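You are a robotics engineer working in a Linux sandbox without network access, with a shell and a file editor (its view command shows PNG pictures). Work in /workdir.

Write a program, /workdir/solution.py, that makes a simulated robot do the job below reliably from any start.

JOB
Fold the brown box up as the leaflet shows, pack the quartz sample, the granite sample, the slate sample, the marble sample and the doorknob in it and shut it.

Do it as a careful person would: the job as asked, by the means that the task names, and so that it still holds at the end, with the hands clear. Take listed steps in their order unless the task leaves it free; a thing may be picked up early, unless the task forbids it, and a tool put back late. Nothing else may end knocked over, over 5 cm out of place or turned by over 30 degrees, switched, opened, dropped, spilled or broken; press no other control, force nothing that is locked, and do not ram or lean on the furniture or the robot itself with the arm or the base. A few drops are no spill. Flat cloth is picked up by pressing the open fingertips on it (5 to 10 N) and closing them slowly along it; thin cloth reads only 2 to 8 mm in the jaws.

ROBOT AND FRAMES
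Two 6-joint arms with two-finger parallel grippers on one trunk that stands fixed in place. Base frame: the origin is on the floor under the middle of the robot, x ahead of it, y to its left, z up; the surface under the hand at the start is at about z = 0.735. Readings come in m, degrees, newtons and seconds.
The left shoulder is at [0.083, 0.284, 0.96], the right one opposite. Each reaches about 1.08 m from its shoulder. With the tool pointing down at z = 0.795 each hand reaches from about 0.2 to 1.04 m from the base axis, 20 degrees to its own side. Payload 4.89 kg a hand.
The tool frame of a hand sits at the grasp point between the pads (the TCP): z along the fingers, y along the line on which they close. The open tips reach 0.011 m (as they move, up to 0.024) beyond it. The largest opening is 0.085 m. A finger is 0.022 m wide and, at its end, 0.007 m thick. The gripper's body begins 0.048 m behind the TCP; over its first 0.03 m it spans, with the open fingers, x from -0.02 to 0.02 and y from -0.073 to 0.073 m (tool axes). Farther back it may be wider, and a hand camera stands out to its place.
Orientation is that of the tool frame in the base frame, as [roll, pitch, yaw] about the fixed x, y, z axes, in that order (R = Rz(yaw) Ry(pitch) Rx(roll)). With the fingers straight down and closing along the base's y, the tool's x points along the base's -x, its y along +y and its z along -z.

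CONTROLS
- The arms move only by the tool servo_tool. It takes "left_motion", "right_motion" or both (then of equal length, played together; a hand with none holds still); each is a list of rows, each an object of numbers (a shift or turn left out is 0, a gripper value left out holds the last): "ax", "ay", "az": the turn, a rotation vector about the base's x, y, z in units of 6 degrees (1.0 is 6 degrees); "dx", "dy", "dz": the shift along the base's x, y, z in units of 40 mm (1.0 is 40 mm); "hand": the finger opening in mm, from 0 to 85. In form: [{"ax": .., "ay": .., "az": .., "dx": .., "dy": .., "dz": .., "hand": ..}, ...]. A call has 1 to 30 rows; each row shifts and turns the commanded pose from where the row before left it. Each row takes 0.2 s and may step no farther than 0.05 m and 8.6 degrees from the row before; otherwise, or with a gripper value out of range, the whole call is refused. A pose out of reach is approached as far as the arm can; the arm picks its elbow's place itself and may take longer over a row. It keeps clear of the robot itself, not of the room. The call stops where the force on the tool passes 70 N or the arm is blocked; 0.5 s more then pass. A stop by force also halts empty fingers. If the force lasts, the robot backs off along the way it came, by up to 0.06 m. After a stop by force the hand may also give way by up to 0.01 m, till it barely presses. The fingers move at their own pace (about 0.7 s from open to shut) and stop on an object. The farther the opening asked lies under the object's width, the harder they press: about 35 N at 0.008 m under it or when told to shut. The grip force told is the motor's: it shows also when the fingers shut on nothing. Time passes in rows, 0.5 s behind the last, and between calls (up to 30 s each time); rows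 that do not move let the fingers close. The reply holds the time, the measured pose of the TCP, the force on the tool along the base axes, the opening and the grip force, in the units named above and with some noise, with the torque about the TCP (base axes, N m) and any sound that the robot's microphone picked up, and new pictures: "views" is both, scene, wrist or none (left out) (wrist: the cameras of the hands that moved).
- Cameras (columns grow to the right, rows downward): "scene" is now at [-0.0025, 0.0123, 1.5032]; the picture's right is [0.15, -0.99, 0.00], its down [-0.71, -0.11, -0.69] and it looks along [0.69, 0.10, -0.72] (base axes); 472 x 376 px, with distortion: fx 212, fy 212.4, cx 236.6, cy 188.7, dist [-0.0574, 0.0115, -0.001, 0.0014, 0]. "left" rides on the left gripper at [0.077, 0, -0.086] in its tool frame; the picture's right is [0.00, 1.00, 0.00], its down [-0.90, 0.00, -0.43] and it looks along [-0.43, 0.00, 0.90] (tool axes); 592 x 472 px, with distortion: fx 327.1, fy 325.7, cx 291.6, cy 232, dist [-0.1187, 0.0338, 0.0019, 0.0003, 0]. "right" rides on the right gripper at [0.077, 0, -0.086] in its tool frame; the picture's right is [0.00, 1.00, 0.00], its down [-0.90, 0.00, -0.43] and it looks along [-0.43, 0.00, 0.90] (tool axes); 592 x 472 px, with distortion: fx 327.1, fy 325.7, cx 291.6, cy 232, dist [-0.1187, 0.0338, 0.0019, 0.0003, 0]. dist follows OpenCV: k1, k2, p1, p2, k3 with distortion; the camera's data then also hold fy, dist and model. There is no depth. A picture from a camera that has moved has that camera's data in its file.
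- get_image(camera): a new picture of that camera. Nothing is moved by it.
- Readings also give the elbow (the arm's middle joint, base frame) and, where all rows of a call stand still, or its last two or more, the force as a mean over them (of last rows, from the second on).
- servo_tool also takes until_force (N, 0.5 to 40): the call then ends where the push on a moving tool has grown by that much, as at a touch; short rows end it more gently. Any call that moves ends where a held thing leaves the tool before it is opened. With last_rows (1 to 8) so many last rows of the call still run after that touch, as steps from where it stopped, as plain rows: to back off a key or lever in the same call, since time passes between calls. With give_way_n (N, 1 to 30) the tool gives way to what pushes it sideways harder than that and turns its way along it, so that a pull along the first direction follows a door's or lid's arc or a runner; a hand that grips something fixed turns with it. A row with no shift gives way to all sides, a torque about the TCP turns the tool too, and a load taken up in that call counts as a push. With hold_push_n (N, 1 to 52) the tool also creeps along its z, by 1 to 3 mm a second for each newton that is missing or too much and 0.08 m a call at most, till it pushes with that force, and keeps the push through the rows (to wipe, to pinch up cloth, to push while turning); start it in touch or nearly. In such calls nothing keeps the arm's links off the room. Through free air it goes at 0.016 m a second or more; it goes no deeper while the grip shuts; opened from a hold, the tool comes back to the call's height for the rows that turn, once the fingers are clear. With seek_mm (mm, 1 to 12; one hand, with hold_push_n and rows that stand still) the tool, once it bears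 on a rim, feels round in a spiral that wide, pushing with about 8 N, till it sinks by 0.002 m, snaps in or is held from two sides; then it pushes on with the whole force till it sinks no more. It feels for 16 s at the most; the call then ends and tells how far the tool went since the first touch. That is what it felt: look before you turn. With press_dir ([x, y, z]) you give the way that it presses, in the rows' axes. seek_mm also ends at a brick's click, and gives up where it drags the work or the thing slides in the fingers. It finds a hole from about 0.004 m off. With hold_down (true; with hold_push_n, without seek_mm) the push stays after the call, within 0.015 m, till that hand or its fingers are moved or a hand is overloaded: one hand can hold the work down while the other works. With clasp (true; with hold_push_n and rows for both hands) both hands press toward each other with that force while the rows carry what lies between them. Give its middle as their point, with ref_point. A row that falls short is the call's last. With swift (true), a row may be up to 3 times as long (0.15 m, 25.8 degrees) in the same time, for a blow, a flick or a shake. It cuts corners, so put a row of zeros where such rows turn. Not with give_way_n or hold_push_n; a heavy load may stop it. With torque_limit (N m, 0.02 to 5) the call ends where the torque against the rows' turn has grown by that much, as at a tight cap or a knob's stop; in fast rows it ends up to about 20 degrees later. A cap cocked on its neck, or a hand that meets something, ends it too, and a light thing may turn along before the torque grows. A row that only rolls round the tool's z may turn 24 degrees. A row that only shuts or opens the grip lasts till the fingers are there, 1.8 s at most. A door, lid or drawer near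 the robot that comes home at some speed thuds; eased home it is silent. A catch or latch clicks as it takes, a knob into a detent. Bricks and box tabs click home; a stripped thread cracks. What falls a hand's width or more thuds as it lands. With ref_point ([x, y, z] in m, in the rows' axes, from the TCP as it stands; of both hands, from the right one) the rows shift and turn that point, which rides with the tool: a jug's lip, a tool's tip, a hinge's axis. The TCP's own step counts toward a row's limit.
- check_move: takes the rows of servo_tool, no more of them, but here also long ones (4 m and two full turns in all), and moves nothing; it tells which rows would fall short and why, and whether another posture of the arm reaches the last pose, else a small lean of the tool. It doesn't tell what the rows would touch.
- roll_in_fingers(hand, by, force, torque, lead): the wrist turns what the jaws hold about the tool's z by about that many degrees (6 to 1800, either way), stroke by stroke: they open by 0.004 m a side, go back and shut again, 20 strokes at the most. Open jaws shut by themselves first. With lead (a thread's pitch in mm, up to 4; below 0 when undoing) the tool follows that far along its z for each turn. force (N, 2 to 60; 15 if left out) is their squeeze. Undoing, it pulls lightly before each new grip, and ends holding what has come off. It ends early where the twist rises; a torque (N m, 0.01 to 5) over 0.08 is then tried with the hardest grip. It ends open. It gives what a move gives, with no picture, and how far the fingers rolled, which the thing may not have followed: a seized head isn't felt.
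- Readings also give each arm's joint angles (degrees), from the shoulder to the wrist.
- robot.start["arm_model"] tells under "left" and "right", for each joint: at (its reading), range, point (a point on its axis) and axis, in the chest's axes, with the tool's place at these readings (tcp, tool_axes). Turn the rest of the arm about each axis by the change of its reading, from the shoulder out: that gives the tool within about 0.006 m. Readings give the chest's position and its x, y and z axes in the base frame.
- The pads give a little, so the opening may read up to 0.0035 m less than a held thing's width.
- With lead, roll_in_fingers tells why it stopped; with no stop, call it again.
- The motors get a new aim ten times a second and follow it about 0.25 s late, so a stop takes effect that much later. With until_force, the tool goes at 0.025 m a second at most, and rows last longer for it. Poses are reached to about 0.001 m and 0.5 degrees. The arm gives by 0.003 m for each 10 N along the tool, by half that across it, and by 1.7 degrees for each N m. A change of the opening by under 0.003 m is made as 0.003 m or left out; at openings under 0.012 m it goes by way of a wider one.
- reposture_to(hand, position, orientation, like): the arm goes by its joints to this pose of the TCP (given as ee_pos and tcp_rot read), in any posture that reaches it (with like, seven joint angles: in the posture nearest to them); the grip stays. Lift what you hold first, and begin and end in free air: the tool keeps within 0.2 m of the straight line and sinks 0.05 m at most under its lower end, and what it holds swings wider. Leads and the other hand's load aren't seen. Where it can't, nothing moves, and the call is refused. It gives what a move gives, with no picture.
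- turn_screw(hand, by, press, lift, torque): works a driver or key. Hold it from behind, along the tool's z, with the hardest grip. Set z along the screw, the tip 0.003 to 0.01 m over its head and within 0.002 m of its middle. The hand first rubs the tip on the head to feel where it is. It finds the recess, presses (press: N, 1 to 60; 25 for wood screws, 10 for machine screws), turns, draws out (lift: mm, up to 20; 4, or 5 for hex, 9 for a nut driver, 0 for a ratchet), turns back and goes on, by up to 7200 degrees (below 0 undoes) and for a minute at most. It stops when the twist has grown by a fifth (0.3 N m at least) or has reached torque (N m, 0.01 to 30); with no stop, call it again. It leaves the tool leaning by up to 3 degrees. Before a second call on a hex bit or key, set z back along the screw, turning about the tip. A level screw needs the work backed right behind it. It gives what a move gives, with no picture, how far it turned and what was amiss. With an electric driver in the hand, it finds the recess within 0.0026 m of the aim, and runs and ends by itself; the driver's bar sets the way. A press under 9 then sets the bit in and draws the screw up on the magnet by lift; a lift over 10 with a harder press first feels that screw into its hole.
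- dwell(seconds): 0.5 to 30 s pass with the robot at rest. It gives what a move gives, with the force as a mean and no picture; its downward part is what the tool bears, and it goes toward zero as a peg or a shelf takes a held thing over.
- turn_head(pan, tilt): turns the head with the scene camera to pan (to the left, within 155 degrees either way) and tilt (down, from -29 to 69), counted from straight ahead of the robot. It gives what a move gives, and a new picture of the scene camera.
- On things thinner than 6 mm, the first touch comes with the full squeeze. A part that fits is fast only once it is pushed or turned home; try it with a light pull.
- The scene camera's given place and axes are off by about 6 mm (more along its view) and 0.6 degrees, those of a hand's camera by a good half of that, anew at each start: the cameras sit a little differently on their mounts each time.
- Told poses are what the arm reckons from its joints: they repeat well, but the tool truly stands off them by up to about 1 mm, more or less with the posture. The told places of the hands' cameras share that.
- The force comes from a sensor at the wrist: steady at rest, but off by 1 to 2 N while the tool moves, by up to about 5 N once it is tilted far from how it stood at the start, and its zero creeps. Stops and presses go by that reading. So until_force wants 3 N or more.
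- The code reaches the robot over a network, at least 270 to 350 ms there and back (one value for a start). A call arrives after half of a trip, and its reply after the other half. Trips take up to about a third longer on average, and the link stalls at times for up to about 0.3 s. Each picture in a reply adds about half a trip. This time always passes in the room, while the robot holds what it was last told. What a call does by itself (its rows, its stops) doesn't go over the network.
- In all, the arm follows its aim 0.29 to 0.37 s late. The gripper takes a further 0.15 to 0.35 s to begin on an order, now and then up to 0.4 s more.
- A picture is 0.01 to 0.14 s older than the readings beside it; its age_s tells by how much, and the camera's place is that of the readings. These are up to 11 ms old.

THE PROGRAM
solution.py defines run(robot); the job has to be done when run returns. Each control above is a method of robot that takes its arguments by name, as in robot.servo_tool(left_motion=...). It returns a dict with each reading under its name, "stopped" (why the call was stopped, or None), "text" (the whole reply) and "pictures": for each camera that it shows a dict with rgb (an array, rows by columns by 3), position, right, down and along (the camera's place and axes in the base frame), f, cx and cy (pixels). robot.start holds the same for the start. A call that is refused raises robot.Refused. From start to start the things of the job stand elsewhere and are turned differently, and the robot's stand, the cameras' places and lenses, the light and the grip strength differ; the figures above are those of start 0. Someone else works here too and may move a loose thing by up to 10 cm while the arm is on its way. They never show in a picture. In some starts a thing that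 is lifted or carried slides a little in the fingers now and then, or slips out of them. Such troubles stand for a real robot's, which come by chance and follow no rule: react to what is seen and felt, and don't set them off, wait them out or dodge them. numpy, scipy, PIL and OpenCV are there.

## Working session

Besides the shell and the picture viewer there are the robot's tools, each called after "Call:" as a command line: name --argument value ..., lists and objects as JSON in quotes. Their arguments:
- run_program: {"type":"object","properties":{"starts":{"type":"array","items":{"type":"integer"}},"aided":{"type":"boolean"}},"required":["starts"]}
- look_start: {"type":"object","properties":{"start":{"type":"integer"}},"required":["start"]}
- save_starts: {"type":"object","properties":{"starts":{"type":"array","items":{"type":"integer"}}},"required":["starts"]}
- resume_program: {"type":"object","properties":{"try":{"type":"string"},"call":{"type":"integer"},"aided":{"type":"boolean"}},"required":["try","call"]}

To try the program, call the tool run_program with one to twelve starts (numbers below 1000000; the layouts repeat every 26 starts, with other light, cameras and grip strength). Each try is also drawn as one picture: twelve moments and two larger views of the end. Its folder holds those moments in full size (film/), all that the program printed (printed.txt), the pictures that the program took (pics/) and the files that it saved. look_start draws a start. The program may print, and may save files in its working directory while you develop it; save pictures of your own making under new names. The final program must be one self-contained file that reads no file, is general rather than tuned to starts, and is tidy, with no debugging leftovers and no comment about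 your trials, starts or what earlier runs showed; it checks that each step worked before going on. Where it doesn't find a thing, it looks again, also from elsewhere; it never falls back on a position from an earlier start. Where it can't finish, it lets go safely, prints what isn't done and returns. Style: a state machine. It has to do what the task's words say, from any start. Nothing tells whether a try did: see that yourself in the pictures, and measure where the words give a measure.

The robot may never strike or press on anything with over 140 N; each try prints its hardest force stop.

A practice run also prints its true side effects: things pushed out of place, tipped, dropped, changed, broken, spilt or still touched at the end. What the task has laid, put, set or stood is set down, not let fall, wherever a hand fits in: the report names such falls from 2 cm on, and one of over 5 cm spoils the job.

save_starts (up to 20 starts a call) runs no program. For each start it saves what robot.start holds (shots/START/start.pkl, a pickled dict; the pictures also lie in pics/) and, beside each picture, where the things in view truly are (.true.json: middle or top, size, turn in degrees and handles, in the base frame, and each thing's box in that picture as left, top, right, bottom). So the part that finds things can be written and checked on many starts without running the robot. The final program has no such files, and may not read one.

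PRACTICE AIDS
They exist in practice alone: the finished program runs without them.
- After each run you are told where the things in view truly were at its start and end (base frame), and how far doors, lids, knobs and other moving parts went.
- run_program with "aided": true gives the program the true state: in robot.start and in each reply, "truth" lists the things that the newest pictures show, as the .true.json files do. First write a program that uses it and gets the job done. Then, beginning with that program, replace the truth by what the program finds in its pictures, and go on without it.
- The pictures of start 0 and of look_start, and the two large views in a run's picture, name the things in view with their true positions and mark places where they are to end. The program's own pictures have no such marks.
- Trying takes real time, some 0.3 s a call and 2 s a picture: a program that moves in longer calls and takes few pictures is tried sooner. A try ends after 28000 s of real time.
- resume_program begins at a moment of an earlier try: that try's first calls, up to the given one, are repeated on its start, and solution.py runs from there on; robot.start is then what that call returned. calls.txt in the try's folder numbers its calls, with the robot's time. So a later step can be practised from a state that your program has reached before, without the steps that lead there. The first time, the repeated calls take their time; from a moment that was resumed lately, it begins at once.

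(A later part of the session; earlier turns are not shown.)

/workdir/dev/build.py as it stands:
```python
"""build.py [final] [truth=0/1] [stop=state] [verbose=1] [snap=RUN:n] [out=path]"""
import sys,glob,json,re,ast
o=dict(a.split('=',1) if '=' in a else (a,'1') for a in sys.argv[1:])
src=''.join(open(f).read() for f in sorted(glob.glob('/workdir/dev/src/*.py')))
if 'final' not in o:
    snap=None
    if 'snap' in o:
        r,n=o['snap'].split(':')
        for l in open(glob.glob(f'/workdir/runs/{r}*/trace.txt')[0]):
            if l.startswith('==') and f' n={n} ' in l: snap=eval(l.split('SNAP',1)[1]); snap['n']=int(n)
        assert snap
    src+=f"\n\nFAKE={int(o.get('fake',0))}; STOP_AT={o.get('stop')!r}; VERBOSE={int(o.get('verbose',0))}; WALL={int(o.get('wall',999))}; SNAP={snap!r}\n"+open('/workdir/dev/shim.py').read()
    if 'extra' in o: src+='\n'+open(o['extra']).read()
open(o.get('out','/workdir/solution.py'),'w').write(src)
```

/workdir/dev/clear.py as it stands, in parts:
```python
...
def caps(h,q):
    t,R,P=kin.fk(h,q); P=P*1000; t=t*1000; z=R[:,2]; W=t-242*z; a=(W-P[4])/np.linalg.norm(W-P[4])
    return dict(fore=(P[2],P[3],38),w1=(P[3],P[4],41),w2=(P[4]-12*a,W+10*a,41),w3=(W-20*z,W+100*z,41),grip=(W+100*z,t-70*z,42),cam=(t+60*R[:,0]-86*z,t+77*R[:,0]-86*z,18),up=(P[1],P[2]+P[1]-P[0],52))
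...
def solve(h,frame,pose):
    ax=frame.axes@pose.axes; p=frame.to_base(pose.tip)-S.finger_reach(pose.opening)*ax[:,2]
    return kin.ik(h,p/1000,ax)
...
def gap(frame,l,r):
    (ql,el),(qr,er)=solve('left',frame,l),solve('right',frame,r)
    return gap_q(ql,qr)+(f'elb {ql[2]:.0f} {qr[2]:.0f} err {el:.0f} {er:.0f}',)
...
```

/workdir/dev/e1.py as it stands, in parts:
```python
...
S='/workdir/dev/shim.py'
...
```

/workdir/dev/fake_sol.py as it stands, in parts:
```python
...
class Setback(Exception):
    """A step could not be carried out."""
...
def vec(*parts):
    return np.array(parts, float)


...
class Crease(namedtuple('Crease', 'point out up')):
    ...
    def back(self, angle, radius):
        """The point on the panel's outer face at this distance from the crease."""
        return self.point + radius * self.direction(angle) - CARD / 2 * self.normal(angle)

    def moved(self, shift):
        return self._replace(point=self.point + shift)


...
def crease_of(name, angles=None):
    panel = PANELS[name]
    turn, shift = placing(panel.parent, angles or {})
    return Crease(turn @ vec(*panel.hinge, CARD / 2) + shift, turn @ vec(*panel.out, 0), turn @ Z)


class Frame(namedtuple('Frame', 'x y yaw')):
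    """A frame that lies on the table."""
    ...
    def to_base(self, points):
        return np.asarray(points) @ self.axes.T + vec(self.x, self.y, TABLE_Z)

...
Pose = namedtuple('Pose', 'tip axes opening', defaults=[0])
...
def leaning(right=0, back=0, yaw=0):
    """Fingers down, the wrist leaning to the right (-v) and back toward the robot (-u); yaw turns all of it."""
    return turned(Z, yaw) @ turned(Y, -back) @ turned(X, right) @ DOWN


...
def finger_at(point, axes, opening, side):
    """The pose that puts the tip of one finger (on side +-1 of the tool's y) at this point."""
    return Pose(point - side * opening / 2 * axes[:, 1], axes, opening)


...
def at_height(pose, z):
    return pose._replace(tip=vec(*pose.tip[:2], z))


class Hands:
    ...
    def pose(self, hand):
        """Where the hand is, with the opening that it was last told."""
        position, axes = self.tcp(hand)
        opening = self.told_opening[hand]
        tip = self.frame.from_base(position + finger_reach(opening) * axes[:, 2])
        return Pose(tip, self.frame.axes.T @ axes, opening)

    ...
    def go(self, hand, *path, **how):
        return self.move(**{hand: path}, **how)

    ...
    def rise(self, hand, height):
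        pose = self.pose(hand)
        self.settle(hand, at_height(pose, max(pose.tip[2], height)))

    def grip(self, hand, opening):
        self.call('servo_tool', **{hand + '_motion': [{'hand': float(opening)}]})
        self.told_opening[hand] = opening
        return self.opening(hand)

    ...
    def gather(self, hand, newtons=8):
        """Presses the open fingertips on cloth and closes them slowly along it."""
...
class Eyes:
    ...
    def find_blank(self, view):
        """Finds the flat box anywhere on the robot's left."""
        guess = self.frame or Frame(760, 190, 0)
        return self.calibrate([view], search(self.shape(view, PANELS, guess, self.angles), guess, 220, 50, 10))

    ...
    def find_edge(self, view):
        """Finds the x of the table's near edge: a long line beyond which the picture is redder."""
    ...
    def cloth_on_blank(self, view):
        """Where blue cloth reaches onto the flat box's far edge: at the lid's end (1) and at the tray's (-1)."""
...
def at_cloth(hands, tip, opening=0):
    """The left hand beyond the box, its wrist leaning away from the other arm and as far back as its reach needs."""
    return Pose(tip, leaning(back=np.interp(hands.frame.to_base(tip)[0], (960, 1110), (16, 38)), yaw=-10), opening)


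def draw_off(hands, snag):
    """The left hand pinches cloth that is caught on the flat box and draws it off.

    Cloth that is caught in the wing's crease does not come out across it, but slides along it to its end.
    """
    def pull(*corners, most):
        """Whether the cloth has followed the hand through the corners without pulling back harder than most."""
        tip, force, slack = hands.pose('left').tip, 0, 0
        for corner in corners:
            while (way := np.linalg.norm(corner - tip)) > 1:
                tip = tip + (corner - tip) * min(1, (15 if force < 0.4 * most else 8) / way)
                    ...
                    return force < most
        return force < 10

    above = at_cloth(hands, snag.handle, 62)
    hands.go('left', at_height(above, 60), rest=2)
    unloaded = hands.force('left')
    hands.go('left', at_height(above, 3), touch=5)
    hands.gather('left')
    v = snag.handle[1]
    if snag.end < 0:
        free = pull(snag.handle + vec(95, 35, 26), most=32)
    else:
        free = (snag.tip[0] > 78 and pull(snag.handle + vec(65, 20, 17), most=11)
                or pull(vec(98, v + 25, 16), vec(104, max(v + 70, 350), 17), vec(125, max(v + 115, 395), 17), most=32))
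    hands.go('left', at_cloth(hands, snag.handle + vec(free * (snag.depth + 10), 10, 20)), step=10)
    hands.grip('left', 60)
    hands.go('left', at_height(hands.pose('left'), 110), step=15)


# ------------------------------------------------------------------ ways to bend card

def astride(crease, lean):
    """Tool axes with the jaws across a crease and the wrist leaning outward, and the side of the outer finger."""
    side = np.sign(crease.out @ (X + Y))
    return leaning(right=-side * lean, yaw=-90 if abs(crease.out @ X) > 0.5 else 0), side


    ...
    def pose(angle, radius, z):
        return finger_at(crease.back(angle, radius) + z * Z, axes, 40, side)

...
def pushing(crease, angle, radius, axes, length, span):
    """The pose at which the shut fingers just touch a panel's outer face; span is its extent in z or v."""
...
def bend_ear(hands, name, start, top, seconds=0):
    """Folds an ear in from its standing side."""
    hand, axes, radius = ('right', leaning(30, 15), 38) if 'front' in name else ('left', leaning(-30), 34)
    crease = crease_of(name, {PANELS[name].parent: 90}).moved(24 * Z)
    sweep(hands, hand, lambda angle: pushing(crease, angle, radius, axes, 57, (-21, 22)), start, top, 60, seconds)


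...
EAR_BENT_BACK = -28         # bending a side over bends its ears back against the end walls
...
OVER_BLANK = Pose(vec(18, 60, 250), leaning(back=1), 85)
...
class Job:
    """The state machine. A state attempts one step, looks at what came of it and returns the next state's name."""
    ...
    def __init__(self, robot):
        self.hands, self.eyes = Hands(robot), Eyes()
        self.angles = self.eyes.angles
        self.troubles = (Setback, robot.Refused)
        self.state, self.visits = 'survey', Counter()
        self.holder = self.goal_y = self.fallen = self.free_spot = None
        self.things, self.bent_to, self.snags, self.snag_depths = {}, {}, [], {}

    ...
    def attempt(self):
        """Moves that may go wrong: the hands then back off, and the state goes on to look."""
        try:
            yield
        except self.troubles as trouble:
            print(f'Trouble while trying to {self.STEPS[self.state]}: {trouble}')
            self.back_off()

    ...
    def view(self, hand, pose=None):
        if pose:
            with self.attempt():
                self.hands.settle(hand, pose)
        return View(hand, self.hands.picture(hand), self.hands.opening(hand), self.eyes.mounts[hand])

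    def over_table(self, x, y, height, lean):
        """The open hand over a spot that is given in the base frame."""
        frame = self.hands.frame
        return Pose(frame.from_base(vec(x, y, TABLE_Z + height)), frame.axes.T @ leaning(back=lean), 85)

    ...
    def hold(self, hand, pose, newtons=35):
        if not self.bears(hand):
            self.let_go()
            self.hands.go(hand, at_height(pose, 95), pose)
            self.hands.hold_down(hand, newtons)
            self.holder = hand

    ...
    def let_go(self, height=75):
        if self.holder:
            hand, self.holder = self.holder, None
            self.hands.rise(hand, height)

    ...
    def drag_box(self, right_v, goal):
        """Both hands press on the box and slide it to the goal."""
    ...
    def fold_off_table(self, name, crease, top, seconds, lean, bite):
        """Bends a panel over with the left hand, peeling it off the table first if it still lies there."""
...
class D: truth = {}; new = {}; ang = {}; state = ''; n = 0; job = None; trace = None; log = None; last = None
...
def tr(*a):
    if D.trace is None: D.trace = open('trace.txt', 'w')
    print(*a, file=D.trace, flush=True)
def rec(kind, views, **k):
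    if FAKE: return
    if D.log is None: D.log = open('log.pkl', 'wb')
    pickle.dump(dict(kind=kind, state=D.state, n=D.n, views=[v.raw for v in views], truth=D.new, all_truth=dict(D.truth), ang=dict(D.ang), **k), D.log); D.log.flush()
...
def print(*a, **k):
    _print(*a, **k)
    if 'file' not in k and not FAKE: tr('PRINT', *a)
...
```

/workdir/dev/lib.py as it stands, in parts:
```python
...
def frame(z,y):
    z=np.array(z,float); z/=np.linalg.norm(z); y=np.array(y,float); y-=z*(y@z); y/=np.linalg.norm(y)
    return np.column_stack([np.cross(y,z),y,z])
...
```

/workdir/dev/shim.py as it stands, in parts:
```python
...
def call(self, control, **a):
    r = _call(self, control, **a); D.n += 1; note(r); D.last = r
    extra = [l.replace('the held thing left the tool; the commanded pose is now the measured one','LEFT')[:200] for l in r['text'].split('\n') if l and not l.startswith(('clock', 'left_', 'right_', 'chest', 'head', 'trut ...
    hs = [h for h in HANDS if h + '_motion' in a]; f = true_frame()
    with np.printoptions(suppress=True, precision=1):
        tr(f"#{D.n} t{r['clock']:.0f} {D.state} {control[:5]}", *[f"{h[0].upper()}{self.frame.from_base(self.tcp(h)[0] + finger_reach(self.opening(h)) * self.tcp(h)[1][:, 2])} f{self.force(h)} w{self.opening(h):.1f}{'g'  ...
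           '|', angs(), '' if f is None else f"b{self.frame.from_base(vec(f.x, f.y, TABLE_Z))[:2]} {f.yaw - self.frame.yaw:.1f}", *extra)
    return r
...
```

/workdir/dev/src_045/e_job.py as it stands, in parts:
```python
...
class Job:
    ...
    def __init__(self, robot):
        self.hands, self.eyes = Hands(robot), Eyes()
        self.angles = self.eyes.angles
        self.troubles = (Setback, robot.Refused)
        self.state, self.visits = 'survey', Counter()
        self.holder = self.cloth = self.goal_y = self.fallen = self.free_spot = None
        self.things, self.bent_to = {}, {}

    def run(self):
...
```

```bash
cd /workdir && cp -r dev/src dev/src_052 && cat dev/ed.py && cd dev && cat > /tmp/e.py <<'E'
import sys; sys.path.insert(0,'/workdir/dev')
from ed import *
import re
p='/workdir/dev/src/d_moves.py'; s=open(p).read()
old=s[s.index("    v = snag.handle[1]\n"):s.index("    hands.go('left', at_cloth(hands, snag.handle + vec(free")]
new='''    if snag.end < 0:
        free = pull(snag.handle + vec(80, 20, 22), most=14)
    else:
        free = (snag.tip[0] > 78 and pull(snag.handle + vec(65, 20, 17), most=11)
                or pull(vec(100, snag.handle[1] + 20, 15), vec(145, max(snag.handle[1] + 100, 385), 17), most=20))
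'''
s=s.replace(old,new)
s=s.replace('''    hands.go('left', at_height(hands.pose('left'), 110), step=15)


# ------------------------------------------------------------------ ways to bend''','''    hands.go('left', at_height(hands.pose('left'), 110), step=15)
    return free


# ------------------------------------------------------------------ ways to bend''')
s=s.replace('"""The left hand pinches cloth that is caught on the flat box and draws it off.\n','"""The left hand pinches cloth that is caught on the flat box and draws it off; returns whether it came.\n')
open(p,'w').write(s)
p='/workdir/dev/src/e_job.py'; s=open(p).read()
s=s.replace('''        with self.attempt():
            if caught:
                hands.go('left', at_height(at_cloth(hands, caught[0].handle, 62), 130))
                self.hold('right', Pose(vec(-25, -8, 9), leaning(back=36, yaw=65)), newtons=45)
                draw_off(hands, caught[0])
''','''        if self.vain_pulls == 3:
            raise Setback('the cloth is stuck in the card, and would be dragged along')
        with self.attempt():
            if caught:
                hands.go('left', at_height(at_cloth(hands, caught[0].handle, 62), 130))
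                self.hold('right', Pose(vec(-25, -8, 9), leaning(back=36, yaw=65)), newtons=45)
                self.vain_pulls += not draw_off(hands, caught[0])
''')
s=s.replace("self.things, self.bent_to, self.snags, self.snag_depths = {}, {}, [], {}","self.things, self.bent_to = {}, {}\n        self.snags, self.snag_depths, self.vain_pulls = [], {}, 0")
open(p,'w').write(s)
E
python3 /tmp/e.py; cd ..; cat > dev/x8.py <<'E'
KEY = {0.204: 'a', 0.2925: 'b', 0.1821: 'c', 0.3631: 'a', 0.3112: 'b', 0.2666: 'c'}
_survey, _free = Job.survey, Job.free_blank
def plan_of(job): return KEY.get(round(job.hands.robot.start['left_ee_pos'][1], 4))
def survey(self):
    if not plan_of(self): return _survey(self)
    D.state = 'survey'
    for spot in (None, (700, 220), (620, 120)):
        view = self.view('left', spot and self.over_table(*spot, 330, lean=3))
        if self.eyes.find_blank(view) and self.eyes.find_edge(view): break
    self.hands.frame = self.eyes.frame; self.goal_y = self.eyes.frame.y
    return 'place_blank'
Job.survey = survey
def free_blank(self):
    plan = plan_of(self)
    if not plan: return _free(self)
    D.state = 'free_blank'; hands = self.hands; tr('PLAN', plan)
    def overview():
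        self.let_go(); hands.go('right', self.over_table(self.eyes.edge + 60, self.goal_y - 330, 200, lean=8))
        v = self.view('left', OVER_BLANK)
        if self.eyes.find_blank(v): hands.frame = self.eyes.frame
        s = {s.end: s for s in self.eyes.cloth_on_blank(v)}
        if self.angles['far side'] > 30: rec('pic', [self.view('left', Pose(vec(110, 120, 120), leaning(-10, 14, yaw=-60), 85))], frame=tuple(hands.frame))
        return s
    def drag(d):
        with self.attempt(): self.drag_box(-105 if self.angles['far side'] < 30 else -105, Frame(*hands.frame.to_base(-d * X)[:2], hands.frame.yaw))
    snags = {s.end: s for s in self.snags}
    with self.attempt():
        hands.go('left', at_height(at_cloth(hands, snags[1].handle, 62), 130))
        self.hold('right', Pose(vec(-25, -8, 9), leaning(back=36, yaw=65)), newtons=45)
        tr('FREE', draw_off(hands, snags[1]))
    overview()
    if hands.frame.x > 840: drag(hands.frame.x - 835); overview()
    with self.attempt():
        hands.go('left', Pose(vec(105, 50, 130), leaning(yaw=-90), 40))
        self.hold('right', Pose(vec(-18, -30, 8), leaning(40)))
        self.fold_off_table('far side', crease_of('far side').moved(30 * Y), 165, 2, lean=10, bite=12)
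        self.angles.update({'far front ear': EAR_BENT_BACK, 'far back ear': EAR_BENT_BACK})
    overview(); drag(25); overview()
    if plan == 'a': raise Stop
    with self.attempt():
        self.hold('right', Pose(vec(-18, -30, 8), leaning(40)))
        if plan == 'b': bend_ear(hands, 'far back ear', -50, 120); self.angles['far back ear'] = 55
        else:
            above = at_cloth(hands, vec(122, 80, 0), 56)
            hands.go('left', at_height(above, 80), rest=2); unloaded = hands.force('left')
            hands.go('left', at_height(above, 3), touch=5); hands.gather('left')
            tip, force = hands.pose('left').tip, 0
            for corner in (vec(112, 80, 60), vec(105, 80, 130), vec(170, 80, 70)):
                while (way := np.linalg.norm(corner - tip)) > 1:
                    tip = tip + (corner - tip) * min(1, (18 if force < 6 else 9) / way)
                    hands.go('left', at_cloth(hands, tip), step=6, rest=1)
                    last, force = force, np.linalg.norm(hands.force('left') - unloaded)
                    if force > 18 and force > last - 1: break
            hands.go('left', at_cloth(hands, vec(160, 85, 20)), step=12); hands.grip('left', 60); hands.rise('left', 110)
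    overview(); drag(20); overview()
    raise Stop
Job.free_blank = free_blank
E
cat > dev/t6.py <<'E'
import sys; sys.path.insert(0,'/workdir/dev')
from clear import *
def low(h,f,p):
    q,e=solve(h,f,p); c=caps(h,q); return {k:round(min(a[2],b[2])-r-735) for k,(a,b,r) in c.items() if k in('fore','w1','w2')}
for name,f in (('10',(835,232,-5.3)),('22',(817,239,-11.4))):
    f=Frame(*f); r=Pose(vec(-18,-30,8),leaning(40)); cr=S.crease_of('far side').moved(30*S.Y)
    print(name,low('right',f,r),low('right',f,Pose(vec(-25,-8,9),leaning(back=36,yaw=65))),low('right',f,Pose(vec(97,12,9),leaning(right=52,yaw=-45))))
    for lean,ang,rad,op in ((7,0,55,40),(10,20,48,24),(10,90,38,24),(10,165,38,24)):
        ax,side=S.astride(cr,lean); l=S.finger_at(cr.back(ang,rad),ax,op,side); print('  ',ang,gap(f,l,r))
    print('  pic',gap(f,Pose(vec(110,120,120),leaning(-10,14,yaw=-60),85),r), gap(f,Pose(vec(105,50,130),leaning(yaw=-90),40),r))
    c=S.crease_of('far back ear',{'far side':90}).moved(24*S.Z)
    for a in (-50,120): print('  ear',gap(f,S.pushing(c,a,34,leaning(-30),57,(-21,22)),r))
E
python3 dev/build.py fake=1 out=dev/fake_sol.py; python3 dev/t6.py; python3 dev/fake.py 5 6 17
```

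```text
A,B,C,D,E=[f'/workdir/dev/src/{n}.py' for n in ('a_base','b_hands','c_vision','d_moves','e_job')]
def sub(path, old, new, count=1):
    s=open(path).read(); assert s.count(old)>=1, (path, old[:60]); open(path,'w').write(s.replace(old,new,count))
def between(path, a, b, new):
    s=open(path).read(); i=s.index(a); j=s.index(b,i) if b else len(s); open(path,'w').write(s[:i]+new+s[j:])
10 {'fore': 137, 'w1': 134, 'w2': 130} {'fore': 134, 'w1': 131, 'w2': 124} {'fore': 57, 'w1': 54, 'w2': 44}
   0 (97, 'grip', 'grip', 'elb 2 41 err 8 0')
   20 (97, 'grip', 'grip', 'elb 2 41 err 17 0')
   90 (82, 'grip', 'grip', 'elb 21 41 err 0 0')
   165 (55, 'grip', 'grip', 'elb 42 41 err 0 0')
  pic (209, 'grip', 'grip', 'elb 9 41 err 0 0') (150, 'grip', 'grip', 'elb 20 41 err 0 0')
  ear (174, 'grip', 'grip', 'elb 18 41 err 0 0')
  ear (135, 'grip', 'grip', 'elb 54 41 err 0 0')
22 {'fore': 130, 'w1': 127, 'w2': 122} {'fore': 131, 'w1': 128, 'w2': 121} {'fore': 56, 'w1': 53, 'w2': 44}
   0 (102, 'grip', 'grip', 'elb 9 50 err 0 0')
   20 (102, 'grip', 'grip', 'elb 2 50 err 8 0')
   90 (82, 'grip', 'grip', 'elb 31 50 err 0 0')
   165 (55, 'grip', 'grip', 'elb 48 50 err 0 0')
  pic (209, 'grip', 'grip', 'elb 6 50 err 0 0') (150, 'grip', 'grip', 'elb 29 50 err 0 0')
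  ear (174, 'grip', 'grip', 'elb 14 50 err 0 0')
  ear (135, 'grip', 'grip', 'elb 53 50 err 0 0')
The box is folded, packed and shut.
END t642 n325  {'place_blank': 5, 'free_blank': 3}
5 edge 600.0 y 82 calls 280 pics 41 BAD {} tight {}
The box is folded, packed and shut.
END t642 n650  {'place_blank': 5, 'free_blank': 3}
6 edge 550.0 y 82 calls 280 pics 41 BAD {} tight {}
The box is folded, packed and shut.
END t642 n975  {'place_blank': 5, 'free_blank': 3}
17 edge 600.0 y 67 calls 280 pics 41 BAD {} tight {}
```

```bash
cd /workdir && sed -i 's/if hands.frame.x > 840: drag(hands.frame.x - 835)/if hands.frame.x > 806: drag(hands.frame.x - 801)/' dev/x8.py && sed -i "s/#{D.n} t{r\['clock'\]:.0f} {D.state}/#{D.n} t{r['clock']:.0f} {D.state}/" dev/shim.py && python3 dev/build.py extra=dev/x8.py wall=70 && python3 -c "import ast;ast.parse(open('solution.py').read())" && python3 - <<'E'
import pickle,glob
E
```

```text
(no output)
```

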